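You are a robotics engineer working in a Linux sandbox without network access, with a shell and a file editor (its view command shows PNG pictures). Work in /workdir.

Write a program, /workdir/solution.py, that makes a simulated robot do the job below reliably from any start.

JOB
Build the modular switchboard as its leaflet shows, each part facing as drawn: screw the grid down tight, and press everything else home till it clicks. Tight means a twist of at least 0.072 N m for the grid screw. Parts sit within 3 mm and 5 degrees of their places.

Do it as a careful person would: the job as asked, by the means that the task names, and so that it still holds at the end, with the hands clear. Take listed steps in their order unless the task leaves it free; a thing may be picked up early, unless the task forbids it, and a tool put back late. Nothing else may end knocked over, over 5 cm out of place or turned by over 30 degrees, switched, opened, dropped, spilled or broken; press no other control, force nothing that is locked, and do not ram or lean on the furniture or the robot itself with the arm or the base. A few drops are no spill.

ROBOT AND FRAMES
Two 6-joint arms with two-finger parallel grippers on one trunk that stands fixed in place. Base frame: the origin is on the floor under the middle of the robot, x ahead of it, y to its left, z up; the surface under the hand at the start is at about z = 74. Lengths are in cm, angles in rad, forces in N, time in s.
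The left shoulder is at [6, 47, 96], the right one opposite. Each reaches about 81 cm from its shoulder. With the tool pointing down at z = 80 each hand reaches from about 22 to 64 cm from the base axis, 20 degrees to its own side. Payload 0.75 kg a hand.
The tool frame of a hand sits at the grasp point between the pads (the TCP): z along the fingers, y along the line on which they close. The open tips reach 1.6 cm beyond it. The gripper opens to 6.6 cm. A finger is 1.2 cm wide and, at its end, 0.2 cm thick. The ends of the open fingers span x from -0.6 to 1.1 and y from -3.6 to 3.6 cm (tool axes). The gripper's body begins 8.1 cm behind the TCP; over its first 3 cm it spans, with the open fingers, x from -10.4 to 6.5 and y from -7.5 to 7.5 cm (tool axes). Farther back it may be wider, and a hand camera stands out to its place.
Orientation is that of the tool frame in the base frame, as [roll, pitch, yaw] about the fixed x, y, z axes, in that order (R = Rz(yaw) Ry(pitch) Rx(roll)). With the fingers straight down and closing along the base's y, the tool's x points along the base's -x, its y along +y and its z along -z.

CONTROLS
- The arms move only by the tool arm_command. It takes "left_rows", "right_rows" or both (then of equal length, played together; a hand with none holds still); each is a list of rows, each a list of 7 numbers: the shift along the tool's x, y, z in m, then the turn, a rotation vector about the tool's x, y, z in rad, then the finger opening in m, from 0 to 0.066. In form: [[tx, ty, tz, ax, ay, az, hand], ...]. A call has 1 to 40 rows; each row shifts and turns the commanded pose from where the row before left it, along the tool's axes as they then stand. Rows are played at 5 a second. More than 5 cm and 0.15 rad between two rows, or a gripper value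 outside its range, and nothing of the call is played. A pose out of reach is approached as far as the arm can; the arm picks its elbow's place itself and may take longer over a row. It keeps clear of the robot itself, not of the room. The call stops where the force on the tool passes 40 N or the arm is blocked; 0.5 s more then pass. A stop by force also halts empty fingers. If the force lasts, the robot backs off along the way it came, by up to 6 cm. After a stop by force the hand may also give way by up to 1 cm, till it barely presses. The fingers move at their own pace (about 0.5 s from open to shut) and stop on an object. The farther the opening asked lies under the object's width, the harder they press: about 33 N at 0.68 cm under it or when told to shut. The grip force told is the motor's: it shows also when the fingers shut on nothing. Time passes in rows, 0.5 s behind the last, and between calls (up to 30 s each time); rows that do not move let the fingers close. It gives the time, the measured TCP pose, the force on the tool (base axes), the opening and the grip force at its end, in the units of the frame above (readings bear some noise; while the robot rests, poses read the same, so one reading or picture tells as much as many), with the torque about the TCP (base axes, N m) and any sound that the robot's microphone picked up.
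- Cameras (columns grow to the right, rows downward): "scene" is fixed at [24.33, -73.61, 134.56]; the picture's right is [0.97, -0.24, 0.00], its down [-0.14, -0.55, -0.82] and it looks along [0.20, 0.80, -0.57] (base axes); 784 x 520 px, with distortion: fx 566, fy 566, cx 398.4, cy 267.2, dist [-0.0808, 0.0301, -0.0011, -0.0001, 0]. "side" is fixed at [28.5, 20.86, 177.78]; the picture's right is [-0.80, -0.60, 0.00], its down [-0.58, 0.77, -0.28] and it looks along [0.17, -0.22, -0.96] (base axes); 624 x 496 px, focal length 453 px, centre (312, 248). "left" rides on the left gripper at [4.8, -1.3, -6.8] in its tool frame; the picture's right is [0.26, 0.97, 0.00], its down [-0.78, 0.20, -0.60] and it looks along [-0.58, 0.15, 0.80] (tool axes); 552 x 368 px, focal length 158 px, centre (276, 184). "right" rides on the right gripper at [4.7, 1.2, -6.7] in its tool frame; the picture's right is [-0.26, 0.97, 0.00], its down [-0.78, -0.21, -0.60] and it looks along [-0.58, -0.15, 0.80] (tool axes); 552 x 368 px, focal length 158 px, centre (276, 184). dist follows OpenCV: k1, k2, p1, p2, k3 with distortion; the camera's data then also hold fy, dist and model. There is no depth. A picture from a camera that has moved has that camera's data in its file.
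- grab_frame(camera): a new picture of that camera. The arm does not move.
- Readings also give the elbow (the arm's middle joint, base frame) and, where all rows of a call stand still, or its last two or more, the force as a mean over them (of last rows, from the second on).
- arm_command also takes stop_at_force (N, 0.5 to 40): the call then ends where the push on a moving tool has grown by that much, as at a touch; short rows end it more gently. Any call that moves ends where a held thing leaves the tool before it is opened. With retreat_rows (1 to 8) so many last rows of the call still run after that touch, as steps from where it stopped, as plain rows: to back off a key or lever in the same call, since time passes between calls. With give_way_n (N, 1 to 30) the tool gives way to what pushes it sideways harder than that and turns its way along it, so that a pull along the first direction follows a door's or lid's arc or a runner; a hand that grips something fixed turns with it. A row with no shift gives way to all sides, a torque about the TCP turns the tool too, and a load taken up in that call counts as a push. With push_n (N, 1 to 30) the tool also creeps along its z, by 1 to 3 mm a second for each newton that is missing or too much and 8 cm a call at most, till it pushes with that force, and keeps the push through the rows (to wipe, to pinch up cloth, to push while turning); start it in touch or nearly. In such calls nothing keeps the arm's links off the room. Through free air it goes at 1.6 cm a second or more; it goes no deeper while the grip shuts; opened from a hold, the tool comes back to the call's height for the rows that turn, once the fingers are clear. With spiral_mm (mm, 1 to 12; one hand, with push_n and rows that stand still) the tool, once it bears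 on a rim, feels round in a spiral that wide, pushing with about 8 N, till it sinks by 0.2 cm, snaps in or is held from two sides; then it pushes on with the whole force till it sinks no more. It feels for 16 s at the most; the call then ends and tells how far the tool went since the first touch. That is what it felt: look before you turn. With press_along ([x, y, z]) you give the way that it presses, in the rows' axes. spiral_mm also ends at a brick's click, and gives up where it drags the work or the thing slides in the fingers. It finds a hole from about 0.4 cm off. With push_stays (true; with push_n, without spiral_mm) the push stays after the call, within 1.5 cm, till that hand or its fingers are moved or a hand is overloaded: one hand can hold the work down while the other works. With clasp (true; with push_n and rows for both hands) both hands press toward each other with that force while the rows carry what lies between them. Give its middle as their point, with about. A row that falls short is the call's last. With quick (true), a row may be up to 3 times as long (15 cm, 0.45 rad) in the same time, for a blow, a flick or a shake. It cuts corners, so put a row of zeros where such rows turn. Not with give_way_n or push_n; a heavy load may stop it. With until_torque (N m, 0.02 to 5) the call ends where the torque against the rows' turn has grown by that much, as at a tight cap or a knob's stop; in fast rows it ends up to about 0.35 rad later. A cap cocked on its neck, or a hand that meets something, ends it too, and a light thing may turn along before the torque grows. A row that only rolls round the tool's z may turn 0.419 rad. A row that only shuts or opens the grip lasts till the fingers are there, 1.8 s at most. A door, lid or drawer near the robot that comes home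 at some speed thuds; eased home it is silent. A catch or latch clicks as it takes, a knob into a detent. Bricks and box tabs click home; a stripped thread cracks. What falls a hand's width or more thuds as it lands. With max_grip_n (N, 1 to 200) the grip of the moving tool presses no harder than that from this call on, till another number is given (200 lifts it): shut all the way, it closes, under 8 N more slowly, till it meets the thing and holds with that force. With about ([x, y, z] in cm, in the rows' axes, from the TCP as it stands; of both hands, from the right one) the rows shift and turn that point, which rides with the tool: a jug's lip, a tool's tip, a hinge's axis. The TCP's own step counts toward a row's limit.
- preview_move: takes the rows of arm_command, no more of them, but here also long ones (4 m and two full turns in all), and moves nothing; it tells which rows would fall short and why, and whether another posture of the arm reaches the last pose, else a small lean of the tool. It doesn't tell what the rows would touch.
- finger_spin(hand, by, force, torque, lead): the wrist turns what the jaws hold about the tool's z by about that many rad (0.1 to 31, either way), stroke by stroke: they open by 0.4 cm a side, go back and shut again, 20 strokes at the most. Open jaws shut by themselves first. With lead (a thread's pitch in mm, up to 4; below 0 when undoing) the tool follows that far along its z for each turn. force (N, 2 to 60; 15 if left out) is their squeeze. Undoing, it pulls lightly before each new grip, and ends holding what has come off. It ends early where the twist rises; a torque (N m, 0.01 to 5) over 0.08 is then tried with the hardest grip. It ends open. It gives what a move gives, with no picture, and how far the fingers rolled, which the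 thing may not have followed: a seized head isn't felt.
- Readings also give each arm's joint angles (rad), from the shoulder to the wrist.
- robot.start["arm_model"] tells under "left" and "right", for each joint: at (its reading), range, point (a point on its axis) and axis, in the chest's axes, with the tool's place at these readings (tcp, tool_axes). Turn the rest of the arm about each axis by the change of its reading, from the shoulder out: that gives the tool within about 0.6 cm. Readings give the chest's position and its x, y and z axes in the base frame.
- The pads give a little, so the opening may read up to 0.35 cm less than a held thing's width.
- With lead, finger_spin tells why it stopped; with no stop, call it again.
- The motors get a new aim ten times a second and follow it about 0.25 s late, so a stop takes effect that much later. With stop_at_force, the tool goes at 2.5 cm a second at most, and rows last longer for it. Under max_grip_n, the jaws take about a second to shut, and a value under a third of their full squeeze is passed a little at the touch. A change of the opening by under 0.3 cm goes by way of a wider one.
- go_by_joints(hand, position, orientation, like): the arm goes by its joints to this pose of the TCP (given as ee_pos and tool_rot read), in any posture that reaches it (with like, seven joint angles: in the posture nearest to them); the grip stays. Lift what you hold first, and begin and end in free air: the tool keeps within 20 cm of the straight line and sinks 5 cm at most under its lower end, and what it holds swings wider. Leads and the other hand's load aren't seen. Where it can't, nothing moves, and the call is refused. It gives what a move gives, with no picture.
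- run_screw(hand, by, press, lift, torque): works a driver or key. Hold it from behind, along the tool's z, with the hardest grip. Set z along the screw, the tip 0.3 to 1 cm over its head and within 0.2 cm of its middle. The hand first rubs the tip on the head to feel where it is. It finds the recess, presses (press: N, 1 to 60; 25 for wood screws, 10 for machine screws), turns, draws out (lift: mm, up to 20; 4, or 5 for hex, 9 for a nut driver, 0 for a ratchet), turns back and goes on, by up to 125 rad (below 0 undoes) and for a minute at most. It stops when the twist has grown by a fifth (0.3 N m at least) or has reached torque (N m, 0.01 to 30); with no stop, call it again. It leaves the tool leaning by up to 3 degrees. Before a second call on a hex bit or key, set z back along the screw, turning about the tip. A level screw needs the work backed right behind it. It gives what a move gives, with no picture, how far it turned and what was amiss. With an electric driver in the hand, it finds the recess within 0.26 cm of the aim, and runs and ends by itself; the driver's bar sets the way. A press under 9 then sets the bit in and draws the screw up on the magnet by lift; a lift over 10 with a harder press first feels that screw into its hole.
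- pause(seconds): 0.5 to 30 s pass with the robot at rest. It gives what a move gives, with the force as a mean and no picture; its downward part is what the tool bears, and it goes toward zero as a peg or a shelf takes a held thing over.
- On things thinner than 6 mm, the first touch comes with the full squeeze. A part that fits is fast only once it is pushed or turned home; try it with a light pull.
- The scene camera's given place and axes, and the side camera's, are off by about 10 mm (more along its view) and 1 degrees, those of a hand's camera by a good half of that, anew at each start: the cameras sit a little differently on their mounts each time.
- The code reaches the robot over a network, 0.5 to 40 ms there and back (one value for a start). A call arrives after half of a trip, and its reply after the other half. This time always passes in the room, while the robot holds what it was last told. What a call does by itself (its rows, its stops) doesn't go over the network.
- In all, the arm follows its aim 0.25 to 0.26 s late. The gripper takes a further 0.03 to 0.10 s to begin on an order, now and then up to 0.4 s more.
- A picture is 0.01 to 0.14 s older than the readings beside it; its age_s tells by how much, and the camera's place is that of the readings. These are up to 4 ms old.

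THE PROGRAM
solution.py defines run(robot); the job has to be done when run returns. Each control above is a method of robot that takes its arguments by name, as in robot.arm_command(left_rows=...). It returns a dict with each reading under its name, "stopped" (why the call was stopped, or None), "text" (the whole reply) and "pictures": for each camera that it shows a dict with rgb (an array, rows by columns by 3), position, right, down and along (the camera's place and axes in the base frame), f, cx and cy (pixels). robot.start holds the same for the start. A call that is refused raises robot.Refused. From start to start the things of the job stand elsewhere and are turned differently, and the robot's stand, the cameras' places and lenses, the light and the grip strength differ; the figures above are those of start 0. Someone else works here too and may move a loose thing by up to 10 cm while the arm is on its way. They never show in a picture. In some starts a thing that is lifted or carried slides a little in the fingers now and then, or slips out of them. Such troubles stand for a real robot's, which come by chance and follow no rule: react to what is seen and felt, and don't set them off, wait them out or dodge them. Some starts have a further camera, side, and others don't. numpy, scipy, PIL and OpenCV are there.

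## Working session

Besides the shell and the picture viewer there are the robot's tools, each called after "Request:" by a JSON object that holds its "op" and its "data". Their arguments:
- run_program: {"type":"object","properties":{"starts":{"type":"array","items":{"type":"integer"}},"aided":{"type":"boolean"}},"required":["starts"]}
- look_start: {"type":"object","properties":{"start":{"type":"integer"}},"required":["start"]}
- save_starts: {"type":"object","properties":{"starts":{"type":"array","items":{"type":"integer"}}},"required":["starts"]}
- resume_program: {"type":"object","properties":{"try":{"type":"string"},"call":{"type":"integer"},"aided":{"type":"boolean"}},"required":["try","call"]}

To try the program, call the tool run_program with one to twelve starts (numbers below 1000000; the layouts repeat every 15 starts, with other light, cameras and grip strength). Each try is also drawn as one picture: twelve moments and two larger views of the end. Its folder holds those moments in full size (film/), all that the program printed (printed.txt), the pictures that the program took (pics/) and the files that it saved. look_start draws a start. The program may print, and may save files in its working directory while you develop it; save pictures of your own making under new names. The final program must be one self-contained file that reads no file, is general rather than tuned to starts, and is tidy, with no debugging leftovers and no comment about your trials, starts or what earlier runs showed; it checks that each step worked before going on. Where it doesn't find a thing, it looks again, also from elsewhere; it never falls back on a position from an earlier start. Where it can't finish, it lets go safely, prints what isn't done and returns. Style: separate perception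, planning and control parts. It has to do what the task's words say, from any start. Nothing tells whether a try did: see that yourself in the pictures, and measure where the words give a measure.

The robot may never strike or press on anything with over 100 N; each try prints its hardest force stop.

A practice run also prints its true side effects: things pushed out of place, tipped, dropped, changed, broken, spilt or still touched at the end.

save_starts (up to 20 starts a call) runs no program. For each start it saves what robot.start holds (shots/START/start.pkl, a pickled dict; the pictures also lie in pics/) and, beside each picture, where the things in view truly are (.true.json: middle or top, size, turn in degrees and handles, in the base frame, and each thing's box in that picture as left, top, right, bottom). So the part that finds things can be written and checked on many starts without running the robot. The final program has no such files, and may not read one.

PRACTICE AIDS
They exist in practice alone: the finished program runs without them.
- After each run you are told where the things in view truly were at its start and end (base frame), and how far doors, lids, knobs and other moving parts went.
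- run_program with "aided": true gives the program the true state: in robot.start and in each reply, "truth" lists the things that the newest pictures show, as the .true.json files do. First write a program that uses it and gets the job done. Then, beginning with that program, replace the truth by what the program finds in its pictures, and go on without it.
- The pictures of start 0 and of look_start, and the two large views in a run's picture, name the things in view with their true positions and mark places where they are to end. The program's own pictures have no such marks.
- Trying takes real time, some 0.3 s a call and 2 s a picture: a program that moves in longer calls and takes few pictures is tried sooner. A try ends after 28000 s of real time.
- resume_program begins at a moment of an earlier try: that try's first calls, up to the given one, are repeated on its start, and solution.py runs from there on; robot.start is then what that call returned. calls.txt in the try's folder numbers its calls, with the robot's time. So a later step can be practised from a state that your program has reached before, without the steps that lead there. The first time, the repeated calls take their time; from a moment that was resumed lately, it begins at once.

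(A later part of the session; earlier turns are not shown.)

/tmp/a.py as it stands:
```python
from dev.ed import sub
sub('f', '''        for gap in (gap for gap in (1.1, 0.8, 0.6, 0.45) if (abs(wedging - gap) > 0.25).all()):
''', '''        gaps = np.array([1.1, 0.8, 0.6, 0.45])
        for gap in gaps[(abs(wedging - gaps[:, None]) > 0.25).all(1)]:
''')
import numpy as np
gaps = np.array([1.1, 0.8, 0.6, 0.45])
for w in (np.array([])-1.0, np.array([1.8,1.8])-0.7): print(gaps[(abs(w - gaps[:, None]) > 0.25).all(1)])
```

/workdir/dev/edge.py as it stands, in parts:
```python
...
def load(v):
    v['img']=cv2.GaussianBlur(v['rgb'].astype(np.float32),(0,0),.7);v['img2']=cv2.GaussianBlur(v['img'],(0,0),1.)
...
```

```bash
cd /workdir && sed -n 546,790p src/f_job.py | grep -v "#dbg"
```

```text
            if self.dab(shift(*spot) @ target, rim, (-0.05, -0.22, -0.36)) < -0.18:
                return True
        return False

    def plant(self, seat, goal):
        """Feels a screw through the grid's hole and into the mouth of the box's thread."""
        arm, ledge = self.arm, LEDGE_TOP - SCREW_FOOT
        for spots in (PECKS[:5], PECKS[:8], PECKS, PECKS, PECKS):
            clear = within_reach(arm, shift(z=seat.entry + 2) @ goal @ inverse(arm.purchase))
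            self.sight_tip(clear)
            self.travel(clear)
            self.gauge(seat, self.align(seat, shift(), seat.entry + 0.9, 0.15, 2))
            target = self.align(seat, shift(), seat.entry + 0.3, 0.1, 2)
            mouth = inverse(self.grid_play) @ target
            if self.peck(target, seat.entry, 0.2, spots) and self.peck(mouth, ledge, 0.15, PECKS[:8]):
                return
            self.lift(1.2)
        raise Failure("the screw does not go into its hole")

    def enter(self, seat, target):
        """Lowers the load, gently at first, past the rim of its seat. Tells whether it has gone in."""
        arm, depth = self.arm, min(0.7, seat.entry - seat.release + 0.05)
        if self.lower(target, seat.entry - 0.33, 0.06) > seat.entry - 0.11:
            return False
        if seat.kind in (COVER, KNOB):
            return True
        lag = self.lower(target, seat.entry - depth, 0.06) - (seat.entry - depth)
        if lag > 0.14 and seat.kind in MODULES:  # it may have caught on the rim and swung in the fingers
            pose, holds = arm.load.pose, arm.holds
            self.check_hold(arm.picture(), over_slot=True)
            if length(difference(arm.load.pose, pose)[3:]) > 3 * DEG:
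                return False
            arm.load.pose, arm.holds = pose, holds
        return lag < 0.38

    def push_in(self, seat, target):
        """Lowers a load that is past the rim as far as the fingers may go, and pushes. Tells if it is nearly home."""
        arm, clicks = self.arm, self.sounds["snap"]
        aside = shift(y=-0.08 * (seat.kind in MODULES))  # keeps a module's cap off its neighbour's
        for _ in range(3):
            target = aside @ target
            if self.lower(target, seat.release - 0.05, 0.1) < 0.95:
                break
            self.lower(aside @ target, 1.5, 0.1)
        else:
            return False
        for factor in (1, 1.6):
            if seat.force and self.sounds["snap"] == clicks and (factor == 1 or self.height_over(target) > 0.35):
                arm.push(shift(z=self.height_over(target) - 0.3) @ target @ inverse(arm.load.pose), factor * seat.force)
        return self.sounds["snap"] > clicks or self.height_over(target) < 0.7

    def feel_in(self, seat, twist, spots):
        """Tries the load at these spots round its seat. Tells whether it is in; a plate may still hang on the rim."""
        for attempt, spot in enumerate(spots):
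            target = self.align(seat, shift(*spot) @ twist, seat.entry + 0.42, 0.05, 3)
            entered = self.enter(seat, target)
            if (entered or attempt > 1) if seat.kind.plate else entered and self.push_in(seat, target):
                return True
            blocked = self.height_over(target) > seat.entry + 0.35
            self.lower(target, seat.entry + 0.42 + 1.5 * blocked, 0.15)
            if blocked:
                raise Failure(f"something keeps the {seat.kind.name} from its seat")
        return False

    def insert(self, seat, twist):
        """Sets the load into its seat, and presses it home if it can.

        A module that does not go in may have swung, and is looked at again where it was taken.
        """
        arm, module, taken = self.arm, seat.kind in MODULES, self.arm.tool
        clear = seat.entry + (2.0 if module else 1.0)
        rounds = [PECKS[:2], PECKS[1:5], PECKS[:1] + PECKS[5:8], PECKS[8:]] if module else [PECKS]
        for count, spots in enumerate(rounds):
            if count:
                self.lift(2)
                self.travel(within_reach(arm, shift(z=0.5) @ taken))
                self.check_hold(arm.picture())
            self.travel(within_reach(arm, shift(z=clear) @ self.place_of(seat) @ twist @ inverse(arm.load.pose)))
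            self.align(seat, twist, clear, 0.15, 3)
            if self.feel_in(seat, twist, spots):
                return
        raise Failure(f"the {seat.kind.name} does not go into its seat")

    def bring(self, seat):
        """Fetches a part for the seat; it changes hands or grasps on the mat where one grasp cannot do it."""
        for _ in range(10):
            parts, release = self.supply(seat.kind), shift(z=seat.release) @ self.place_of(seat)
            part, carry = plan_carry(self.arms, parts, release, self.things(), self.loose)
            if np.isinf(carry.cost):
                self.reconsider(part)
            if part.kind is ROCKER and part.evidence < 8 and not part.inspected and tilt_of(part.pose) < 0.5:
                self.inspect(part)
                continue
            if carry.final and part.kind.plate:
                self.use(carry.arm).opening = carry.opening
                self.travel(within_reach(carry.arm, shift(z=1.2) @ carry.goal @ inverse(carry.held)))
                self.sight_box()
            self.take(part, carry)
            if carry.final:
                twist = turn(yaw_of(inverse(self.place_of(seat)) @ carry.goal) * Z)
                if seat.kind is SCREW:
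                    self.plant(seat, carry.goal)
                else:
                    self.insert(seat, twist)
                seat.part = self.let_go(carry.goal if seat.kind is SCREW else self.place_of(seat) @ twist)
                return self.built.append(seat.part)
            self.set_down(carry.goal)
        raise Failure(f"the {seat.kind.name} cannot be brought to its seat")

    def offset_of(self, seat):
        """How far the part is seen to be off its seat. One that is not in it at all counts as loose again."""
        picture, _ = self.sight_box(seat.part)
        part, others = seat.part, [self.box, *self.parts(seat.part)]
        home = shift(z=seat.pose[2, 3] - part.pose[2, 3]) @ part.pose
        if length(self.arm.tool[:2, 3] - home[:2, 3]) > 3:
            self.view(apply(home, part.shape.high * Z), 13)
            picture, _ = self.sight_box(seat.part)
        fits = [locate([picture], Thing(part.shape, shift(z=rise) @ home), spread(0.08, 0.08, 0.3, 0.02, 0.02, 0.02),
                       (5, 3, 2), others) for rise in np.arange(0, seat.entry + 0.2, 0.45)]
        fit = max(fits, key=lambda fit: fit.share + 0.1 * (fit is fits[0]))
        if fit.share < 0.4:
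            self.unseat(seat, None)
        if seat.kind is GRID and fit.pose[2, 3] < home[2, 3] + 0.2:
            seen = locate_grid(picture, Thing(part.shape, fit.pose), spread(0.1, 0.1, 0.1, 0.01, 0.01, 0.01), others)
            part.pose = shift(*seen[:2, 3], home[2, 3]) @ turn(yaw_of(seen) * Z)
        return fit.pose, difference(fit.pose, home)

    def unseat(self, seat, pose):
        part, seat.part, seat.turned = seat.part, None, 0
        self.built.remove(part)
        self.loose.append(part)
        if pose is None:
            self.lose(part)
        else:
            part.pose = pose
        raise Failure(f"the {seat.kind.name} does not sit in its place")

    def touch(self, part, rise):
        """Sets both fingertips on the middle of a part that stands this high over its seat. Gives the tool's pose."""
        top = apply(part.pose, part.kind.patches[0][2] * Z) + rise * Z
        arm, arm.opening, tool = plan_press(self.arms, part, top, self.things(part))
        self.use(arm)
        self.travel(within_reach(arm, shift(z=2) @ tool))
        tool = self.sight_box(part)[1] @ tool
        arm.go(shift(z=0.9) @ tool, 0.2)
        arm.settle(shift(z=0.9) @ tool)
        arm.go(shift(z=0.1) @ tool, 0.1)
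        return tool

    def press(self, part, force, rise=0.0):
        tool = self.touch(part, rise)
        self.arm.push(shift(z=-0.15) @ tool, min(force, HARDEST))
        self.lift(2.5)

    def shuffle_in(self, seat):
        """Drags a plate that hangs on a rim with the fingertips till it drops in.

        The cover hangs by the end that has to move outwards, the grid by the end that has to move inwards.
        """
        for attempt in range(7):
            pose, offset = self.offset_of(seat)
            if offset[2] + 6 * abs(offset[3:5]).sum() < seat.entry - 0.33:
                return
            if attempt == 6 or length(offset[:2]) + 10 * abs(offset[5]) > 0.8:
                self.unseat(seat, pose)
            way = np.sign(offset[0]) * (-1) ** (attempt + 1) * X
            if length(offset[3:5]) > 1.2 * DEG:
                way = unit(np.cross(Z, offset[3:])) * (1 if seat.kind is COVER else -1)
            tool = shift(z=-0.4) @ self.touch(seat.part, offset[2])
            self.arm.follow([shift(*step * way) @ tool for step in np.linspace(-0.05, 0.6 + 0.1 * attempt, 14)])
            self.lift(2.5)

    def centre_grid(self):
        """Shifts the grid under its slack screws to the box's middle; elsewhere the cover would jam the modules."""
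        def misfit(offset):
            return (abs(offset[:2]) * [1, 0.8]).max() + 6 * abs(offset[5])

        for tolerance in (0.035, 0.04, 0.045, 0.05, 0.06):
            offset = self.sight_grid()
            if misfit(offset) < tolerance:
                return
            carry = plan_direct(self.arms, GRID, self.grid.pose, [self.grid.pose], self.things(self.grid))
            arm, goal = self.use(carry.arm), self.grid.pose @ carry.take
            arm.opening = carry.opening
            self.travel(within_reach(arm, shift(z=2) @ goal))
            goal = self.sight_box()[1] @ goal
            arm.go(goal, 0.2)
            arm.settle(goal)
            bias, start = self.grid_offset([self.sight_box()[0]]) - offset, arm.tool
            arm.grip(carry.width - 0.4)
            for attempt in range(8):
                rest = self.grid_offset([self.sight_box()[0]]) - bias
                rest[1] = offset[1] + difference(arm.tool, start)[1]  # the box's ends hardly show from here
                if misfit(rest) < 0.015 + 0.003 * attempt:
                    break
                goal = nudged(goal, difference(arm.tool, goal) * [1, 1, 0, 0, 0, 1] - rest)
                arm.settle(goal, learn=False)
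            arm.grip(carry.opening)
            self.back_off()
        self.sight_grid()

    @property
    def all_latched(self):
        """Whether one more catch has been heard to take than to spring open since the last part was made fast."""
        return self.sounds["snap"] > self.sounds["pop"]

    def press_round(self, latest):
        """Presses on all that may have sprung out of its catch, the nearest first, till that has clicked again.

        The knob is left out, as a push on it unlatches the regulator that bears it.
        """
        seats = [seat for seat in self.seats if seat.part and seat.force and seat.kind is not KNOB
                 and (seat.pose[2, 3] > FLOOR or self.grid is None)]
        seats.sort(key=lambda seat: length(seat.pose[:2, 3] - latest.pose[:2, 3]))
        for factor, seat in [(1, seats[0]), *((1.6, seat) for seat in seats * 2)]:
            if not self.all_latched:
                self.press(seat.part, factor * seat.force)

    def snap_home(self, seat):
        """Presses the part till it clicks, and then whatever was heard to spring out meanwhile."""
        for factor in (1, 1.7, 2.5):
            if self.all_latched or self.sounds["snap"] and seat.kind is KNOB:
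                break
            pose, offset = self.offset_of(seat)
            if offset[2] > seat.entry - 0.15 or factor > 1 and offset[2] > 1.0:
                self.unseat(seat, pose)
            self.press(seat.part, factor * seat.force, max(offset[2] - 0.2, 0))
        if self.sounds["pop"]:
            self.press_round(seat)
        pose, offset = self.offset_of(seat)
        if length(offset[:3]) > (0.6 if self.all_latched else 0.3):
            self.unseat(seat, pose)
        self.sounds.clear()

    def pinch(self, seat, grasp, force=200):
```

```bash
cd /workdir && cat > /tmp/m.py <<'EOF'
import cv2,glob,sys,numpy as np,os
def mont(run,lo,hi,out,n=12,cols=3):
    F=sorted((int(os.path.basename(f).split('_')[0]),f) for f in glob.glob(f'runs/{run}/pics/*') if not f.endswith('json'))
    F=[(i,f) for i,f in F if lo<=i<=hi][-n:]
    I=[]
    for i,f in F:
        im=cv2.imread(f);cv2.putText(im,os.path.basename(f)[:-4],(5,22),0,0.8,(0,0,255),2);I.append(im)
    while len(I)%cols: I.append(I[0]*0)
    cv2.imwrite(out,np.vstack([np.hstack(I[k:k+cols]) for k in range(0,len(I),cols)]))
EOF
cat /tmp/m.py > /tmp/a.py; echo "mont('070_start120',236,297,'v/a.png');mont('070_start121',1200,1312,'v/b.png')" >> /tmp/a.py; python3 - < /tmp/a.py; sed -n 236,284p runs/070_start120/calls.txt | awk '{printf "%s:%s:%s ",$1,$2,substr($4,1,2)}'; echo;  sed -n 1270,1312p runs/070_start121/calls.txt | awk '{printf "%s:%s:%s ",$1,$2,substr($4,1,2)}'; echo; ls runs/070_start121/pics | grep -v json | sort -n | tail -1; ls runs/070_start120/pics | grep -v json | sort -n | tail -1; cat runs/070_start120/pics/273_right.json
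```

```text
236:469.0:ar 237:471.5:ar 238:472.2:go 239:472.2:gr 240:472.4:gr 241:473.3:go 242:474.1:go 243:474.8:go 244:475.5:go 245:475.5:gr 246:477.2:ar 247:478.3:ar 248:479.2:ar 249:481.0:ar 250:482.3:ar 251:483.6:go 252:485.3:ar 253:487.4:ar 254:488.1:go 255:488.1:gr 256:491.7:ar 257:492.5:go 258:492.5:gr 259:495.5:ar 260:496.2:go 261:496.2:gr 262:505.9:ar 263:506.6:go 264:506.6:gr 265:510.1:ar 266:510.8:go 267:510.8:gr 268:515.4:ar 269:516.1:go 270:516.1:gr 271:520.8:ar 272:521.6:go 273:521.6:gr 274:531.6:ar 275:532.3:go 276:532.3:gr 277:548.7:ar 278:549.4:go 279:553.8:ar 280:554.5:go 281:554.5:gr 282:568.9:ar 283:569.6:go 284:569.6:gr 
1270:1660.0:ar 1271:1661.1:ar 1272:1661.1:gr 1273:1667.5:ar 1274:1668.2:go 1275:1668.3:gr 1276:1670.1:go 1277:1670.1:gr 1278:1671.2:gr 1279:1672.9:go 1280:1673.6:go 1281:1674.4:go 1282:1674.4:gr 1283:1677.0:ar 1284:1678.1:ar 1285:1679.9:ar 1286:1682.3:ar 1287:1683.6:ar 1288:1683.6:gr 1289:1691.0:ar 1290:1691.7:go 1291:1691.7:gr 1292:1694.5:ar 1293:1695.2:go 1294:1695.2:gr 1295:1698.8:ar 1296:1699.6:go 1297:1699.6:gr 1298:1715.8:ar 1299:1716.6:go 1300:1716.6:gr 1301:1721.1:ar 1302:1721.8:go 1303:1721.8:gr 1304:1727.7:ar 1305:1728.4:go 1306:1728.4:gr 1307:1734.1:ar 1308:1734.9:go 1309:1734.9:gr 1310:1747.9:ar 1311:1748.7:go 1312:1748.7:gr 
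2131_left.png
974_right.png
{"position": [54.3, 0.13, 88.04], "right": [0.969, -0.1938, -0.1536], "down": [-0.1882, -0.9808, 0.0501], "along": [-0.1604, -0.0197, -0.9869], "f": 157.9, "cx": 276.0, "cy": 184.0, "age_s": 0.043}
```

View /workdir/v/a.png

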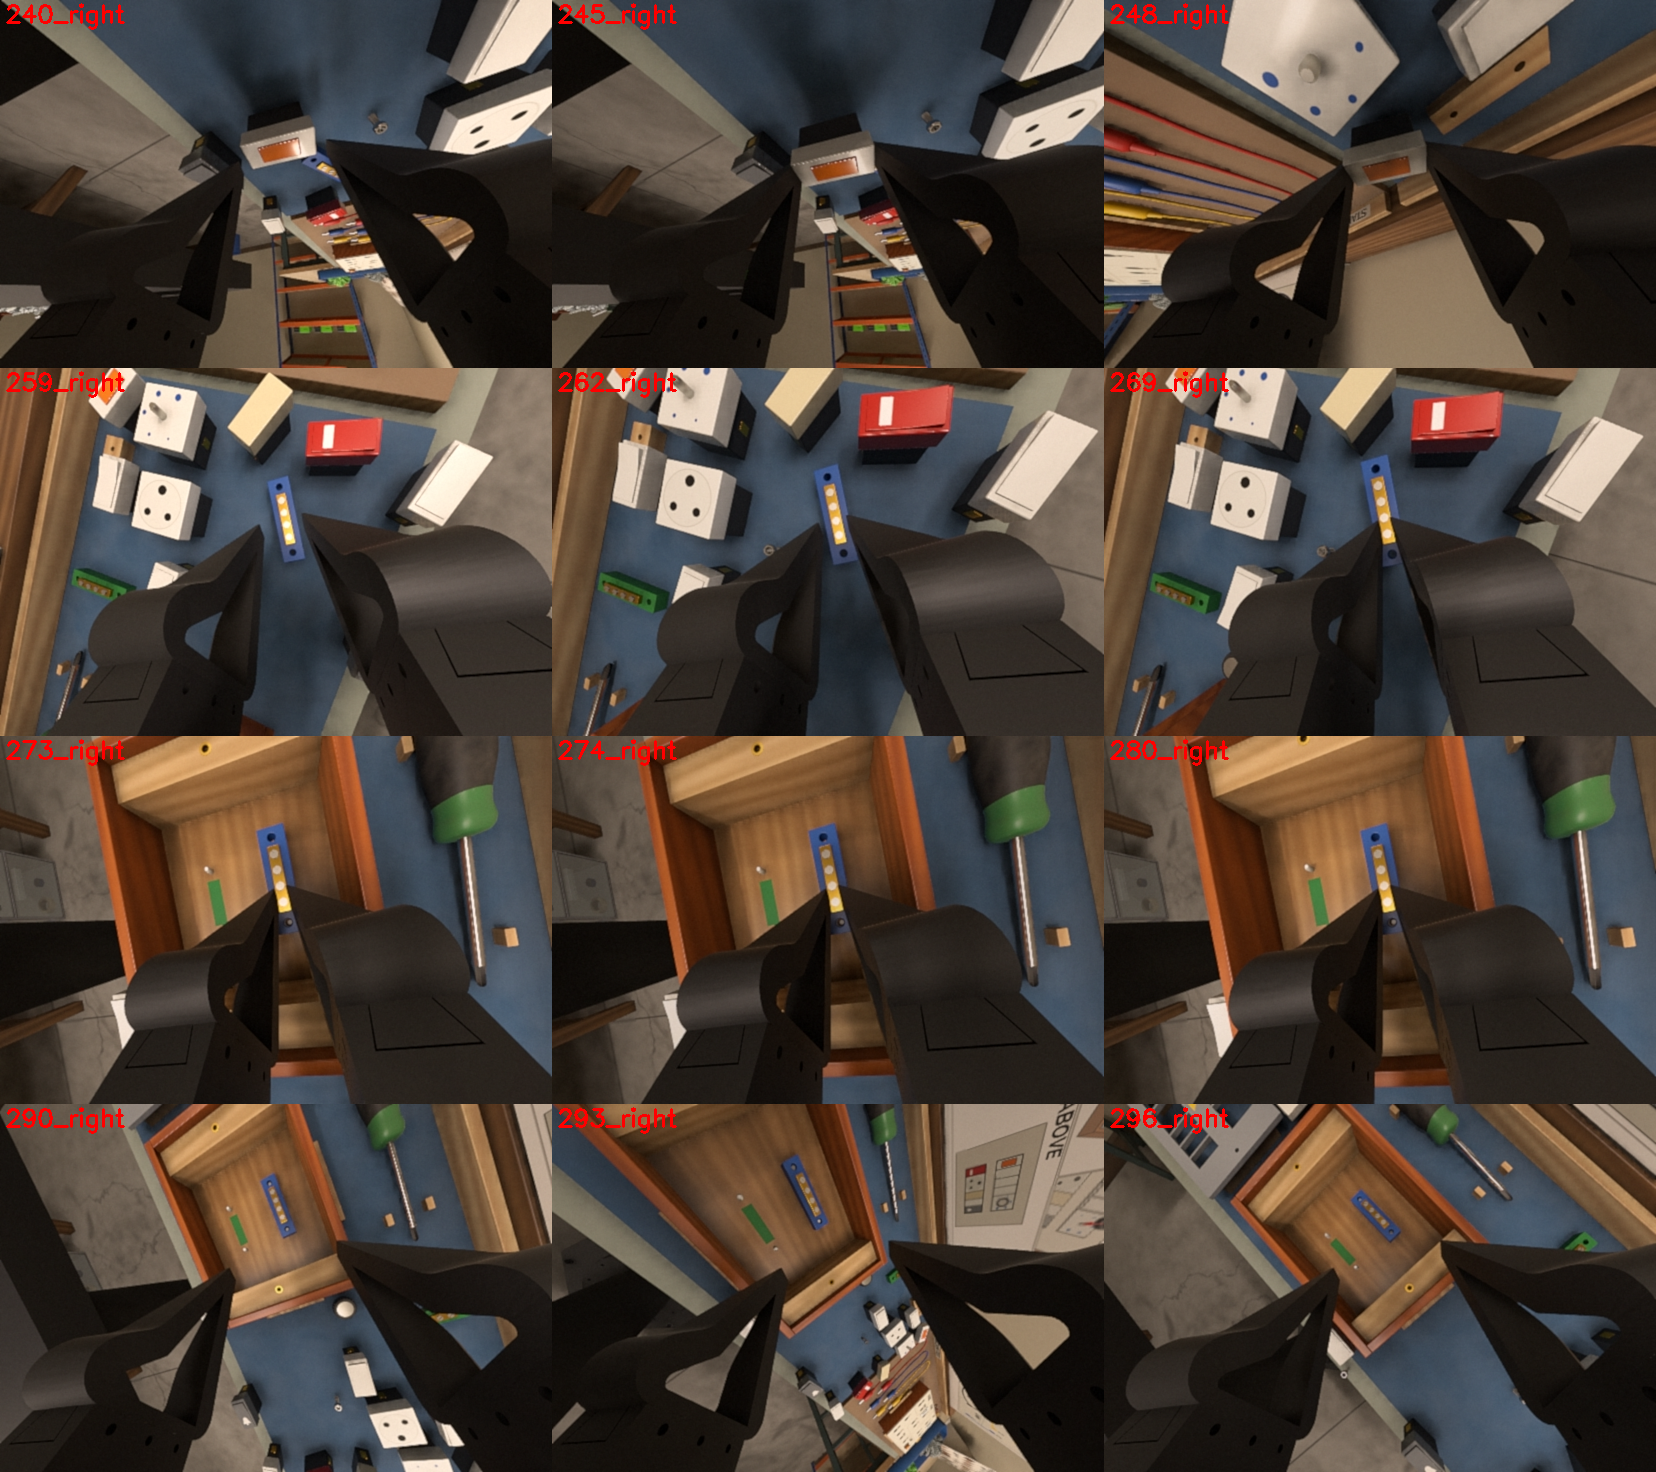

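View /workdir/v/b.png

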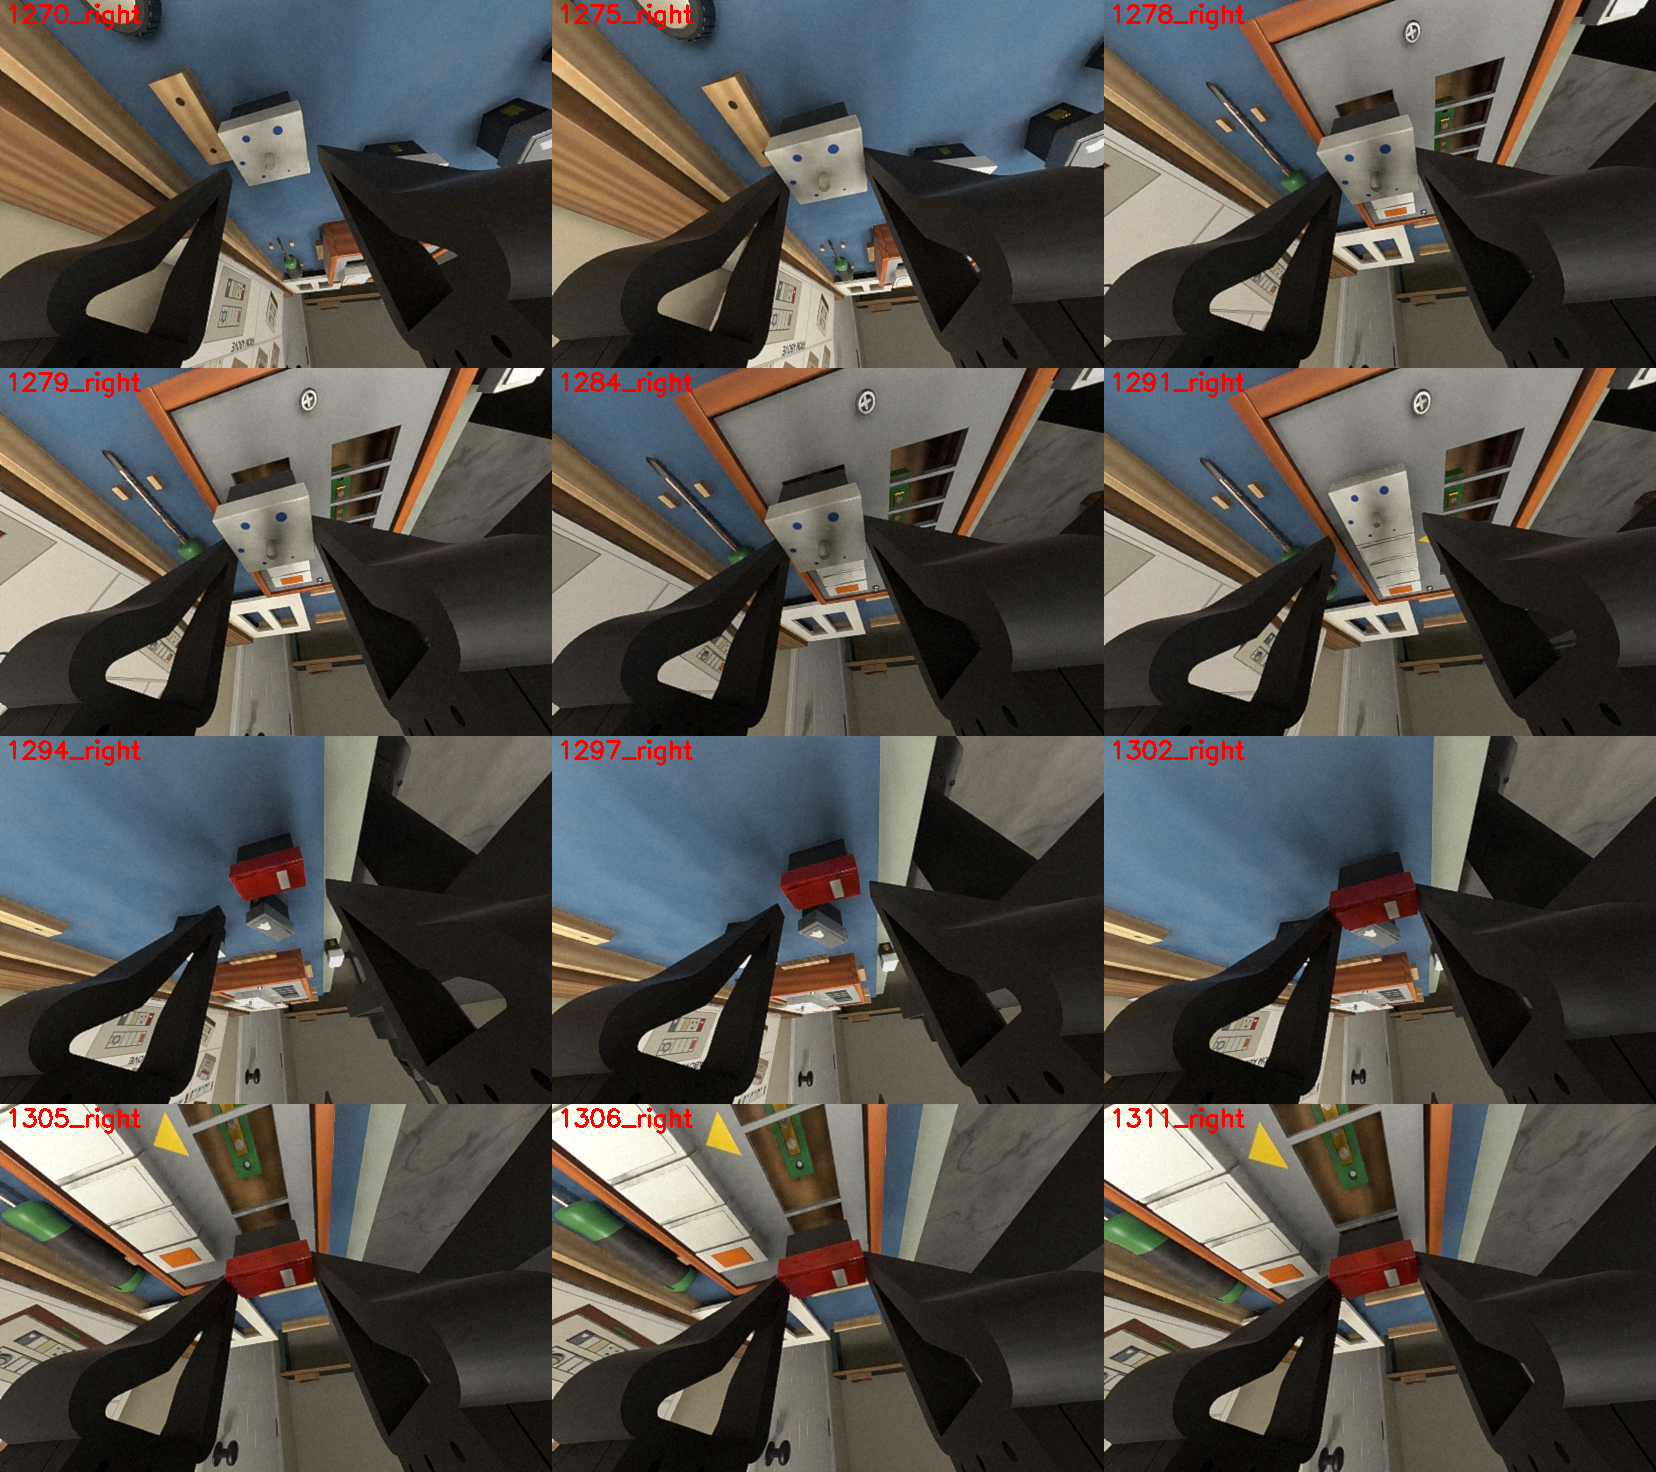

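```bash
cd /workdir && cat /tmp/m.py > /tmp/a.py; echo "mont('070_start121',1335,1372,'v/a.png',9);mont('070_start121',2090,2131,'v/b.png',9)" >> /tmp/a.py; python3 - < /tmp/a.py; cd runs/070_start121/pics; for f in $(ls *.json | sort -n | awk -F_ '($1>1340&&$1<1366)||$1>2118'); do echo $f $(python3 -c "
import json;d=json.load(open('$f'));print(d['position'],d['along'])"); done; cd /workdir; grep -n "stopped on its way" -B22 -A6 src/e_control.py | grep -v "#dbg"; sed -n 511,540p src/c_perception.py; grep -n "def recognise" -A32 src/c_perception.py; grep -n "def verify_part" -A22 src/c_perception.py; grep -n "def missing" -A8 src/f_job.py; grep -n "^SURE\|^LIKELY\|^PATIENCE" src/*.py
```

```text
1342_right.json [35.6, -1.64, 91.24] [0.166, 0.736, -0.6563]
1344_right.json [35.54, -1.51, 91.9] [0.1687, 0.7365, -0.6551]
1345_right.json [35.52, -1.5, 91.97] [0.169, 0.7372, -0.6543]
1349_right.json [35.47, -1.51, 89.98] [0.1714, 0.7357, -0.6553]
1355_right.json [35.36, -1.54, 89.88] [0.1738, 0.7392, -0.6507]
1358_right.json [42.78, 2.29, 95.6] [-0.3611, -0.2803, -0.8895]
1361_right.json [32.9, 8.09, 96.62] [0.2912, -0.5661, -0.7713]
1364_right.json [32.0, -1.08, 95.74] [0.4913, -0.0337, -0.8704]
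2128_left.json [50.91, 3.9, 83.26] [0.9289, 0.202, -0.3106]
2131_left.json [51.27, 3.81, 82.76] [0.9309, 0.202, -0.3043]
108-                return
109-
110-    def follow(self, tools):
111-        """Runs through the tool poses, one in each row."""
112-        self.follow_joints(self.calibration.joints(np.array(tools)))
113-
114-    def follow_joints(self, joints):
115-        self.way = np.array([self.q, *joints])
116-        self.steer(self.aims(joints))
117-
118-    def steer(self, aims):
119-        """Gives the motors these aims, one in each row."""
120-        if self.aim is None:
121-            self.settle(self.tool, learn=False)
122-        steps = []
123-        for before, after in itertools.pairwise(map(self.linkage.pose, [self.aim, *aims])):
124-            step = difference(inverse(before) @ after, shift())
125-            count = int(max(length(step[:3]) / 4.9, length(step[3:]) / 0.149)) + 1
126-            steps += [np.r_[apply(turn(-step[3:] * i / count), step[:3]), step[3:]] / count for i in range(count)]
127-        self.aim = aims[-1]
128-        self.play(steps)
129-        if self.stopped:
130:            raise Failure("the arm was stopped on its way")
131-
132-    def settle(self, goal, learn=True):
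133-        """Goes the last millimetres to a pose, by an aim that does not build on earlier ones."""
134-        aim = self.aims([self.calibration.joints(goal)])[-1]
135-        pose = self.linkage.pose(aim)
136-        angles = Rotation.from_matrix(pose[:3, :3]).as_euler("xyz")
def find_parts(pictures, kinds, areas, things, least):
    """Finds parts of these kinds, each at most as often as it is listed, that rest on the areas (low, high, z)."""
    found, fields = [], {}
    for _, group in itertools.groupby(sorted(kinds, key=lambda k: -k.shape.radius), lambda k: k.shape.radius > 2.5):
        wanted, marked, known = list(group), [], [*things, *found]
        for kind, area in itertools.product(dict.fromkeys(wanted), range(len(areas))):
            low, high, z = np.subtract(areas[area][0], 4), np.add(areas[area][1], 4), areas[area][2]
            rest, outlines = (lying_poses(kind)[0], 1) if kind is DRIVER else (shift(), kind.outlines)
            height, points, ways = top_outline(kind.shape, rest)
            if (area, height) not in fields:
                fields[area, height] = edge_field(pictures, low, high, z + height, known)
            count = int(np.clip(np.prod(high - low) / 60, 4, 14))
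            for place, yaw in outline_matches(fields[area, height], points, ways, 2 * np.pi / outlines, count):
                if (place > 3).all() and (place < high - low - 3).all():
                    marked.append(examine(pictures, kind, shift(*low + place, z) @ turn(yaw * Z) @ rest, known))
        for mark, part in sorted(marked, key=lambda entry: -entry[0]):
            if mark > 0.4: part.mark = mark  #dbg
            if mark > least and part.kind in wanted and can_rest(part, [*things, *found]):
                wanted.remove(part.kind)
                found.append(part)
    return found


def ground_under(points, things):
    """The points, set down from high above onto the things."""
    sky, low = 1e5 * Z, points * [1, 1, 0] + TABLE_Z * Z
    fractions = np.minimum(np.min([thing.meets(sky, low) for thing in things], 0), 1)
    return sky + fractions[:, None] * (low - sky)


486:def recognise(pictures, part, others):
487-    """Looks for a known part within a few millimetres of its pose. Gives a mark, and the part as it is seen."""
488-    best = 0.0, None
489-    for x, y in ((0, 0), (0, 0.5), (0, -0.5), (0.5, 0), (-0.5, 0)):
490-        mark, seen = examine(pictures, part.kind, shift(x, y) @ part.pose, others, habit=0.1)
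491-        if mark > best[0] + 0.04:
492-            best = mark, seen
493-        if best[0] > 0.95:
494-            break
495-    return best
496-
497-
498-def overlap(part, others):
499-    core = apply(part.pose, (part.shape.surface() + part.shape.surface().mean(0)) / 2)
500-    return any(other.distance(core).min() < 0 or part.distance(apply(other.pose, other.shape.centres)).min() < 0
501-               for other in others)
502-
503-
504-def can_rest(part, things):
505-    """Whether something bears the part, and nothing else takes up its room."""
506-    footprint = apply(part.pose, part.shape.surface())
507-    footprint[:, 2] = footprint[:, 2].min()
508-    return min(thing.distance(footprint).min() for thing in things) < 0.3 and not overlap(part, things)
509-
510-
511-def find_parts(pictures, kinds, areas, things, least):
512-    """Finds parts of these kinds, each at most as often as it is listed, that rest on the areas (low, high, z)."""
513-    found, fields = [], {}
514-    for _, group in itertools.groupby(sorted(kinds, key=lambda k: -k.shape.radius), lambda k: k.shape.radius > 2.5):
515-        wanted, marked, known = list(group), [], [*things, *found]
516-        for kind, area in itertools.product(dict.fromkeys(wanted), range(len(areas))):
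517-            low, high, z = np.subtract(areas[area][0], 4), np.add(areas[area][1], 4), areas[area][2]
518-            rest, outlines = (lying_poses(kind)[0], 1) if kind is DRIVER else (shift(), kind.outlines)
653:def verify_part(pictures, lead, things):
654-    """The part that close pictures show near a lead, or None; no other kind of its size may match better."""
655-    marked = [recognise(pictures, lead, things), find_fallen(pictures, lead.kind, lead.middle, 2.5, things)]
656-    mark, part = max(marked, key=lambda entry: entry[0] + 0.05 * (entry is marked[0]))
657-    if mark < SURE - 0.05:
658-        return None
659-    kinds = {seat.kind for seat in leaflet()} - {part.kind}
660-    rivals = [kind for kind in kinds if np.allclose(kind.shape.high[:2], part.shape.high[:2])]
661-    return part if all(examine(pictures, kind, part.pose, things)[0] < mark + 0.06 for kind in rivals) else None
662-
663-
664-def specks(picture, points, window):
665-    """How much the picture, at a lattice of points, stands out from the ground within a window of them."""
666-    rgb = picture.colours(picture.project(points))
667-    change = np.log((rgb + 8) / (cv2.medianBlur(np.uint8(rgb), window) + 8.0)) @ TONES
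668-    return np.float32(np.clip(length(change * [1, 1.5, 1.5]) - 0.08, 0, 0.5) * picture.shows(points))
669-
670-
671-def low_steps(picture, points):
672-    """Where, at a lattice of points, the picture shows the mat's edge or a peg, which stand out like a screw."""
673-    rays = points.reshape(-1, 3)
674-    heights = picture.eye[2] + np.minimum(Thing(BENCH).meets(picture.eye, rays), 9) * (rays - picture.eye)[:, 2]
675-    pegs = np.isfinite(Thing(Shape(solids=DRIVER_REST)).meets(picture.eye, rays))
43:    def missing(self):
44-        kinds = [seat.kind for seat in self.seats if seat.part is None] + [DRIVER]
45-        for part in self.loose:
46-            kinds.remove(part.kind)
47-        return kinds
48-
49-    def parts(self, without=None):
50-        return [part for part in (*self.loose, *self.built) if part is not without]
51-
src/c_perception.py:388:SURE, LIKELY = 0.7, 0.42  # the marks from which on a part counts as seen: anywhere, and where it was before
src/f_job.py:8:PATIENCE = 2400  # in s: how long one step is tried before the job is given up
```

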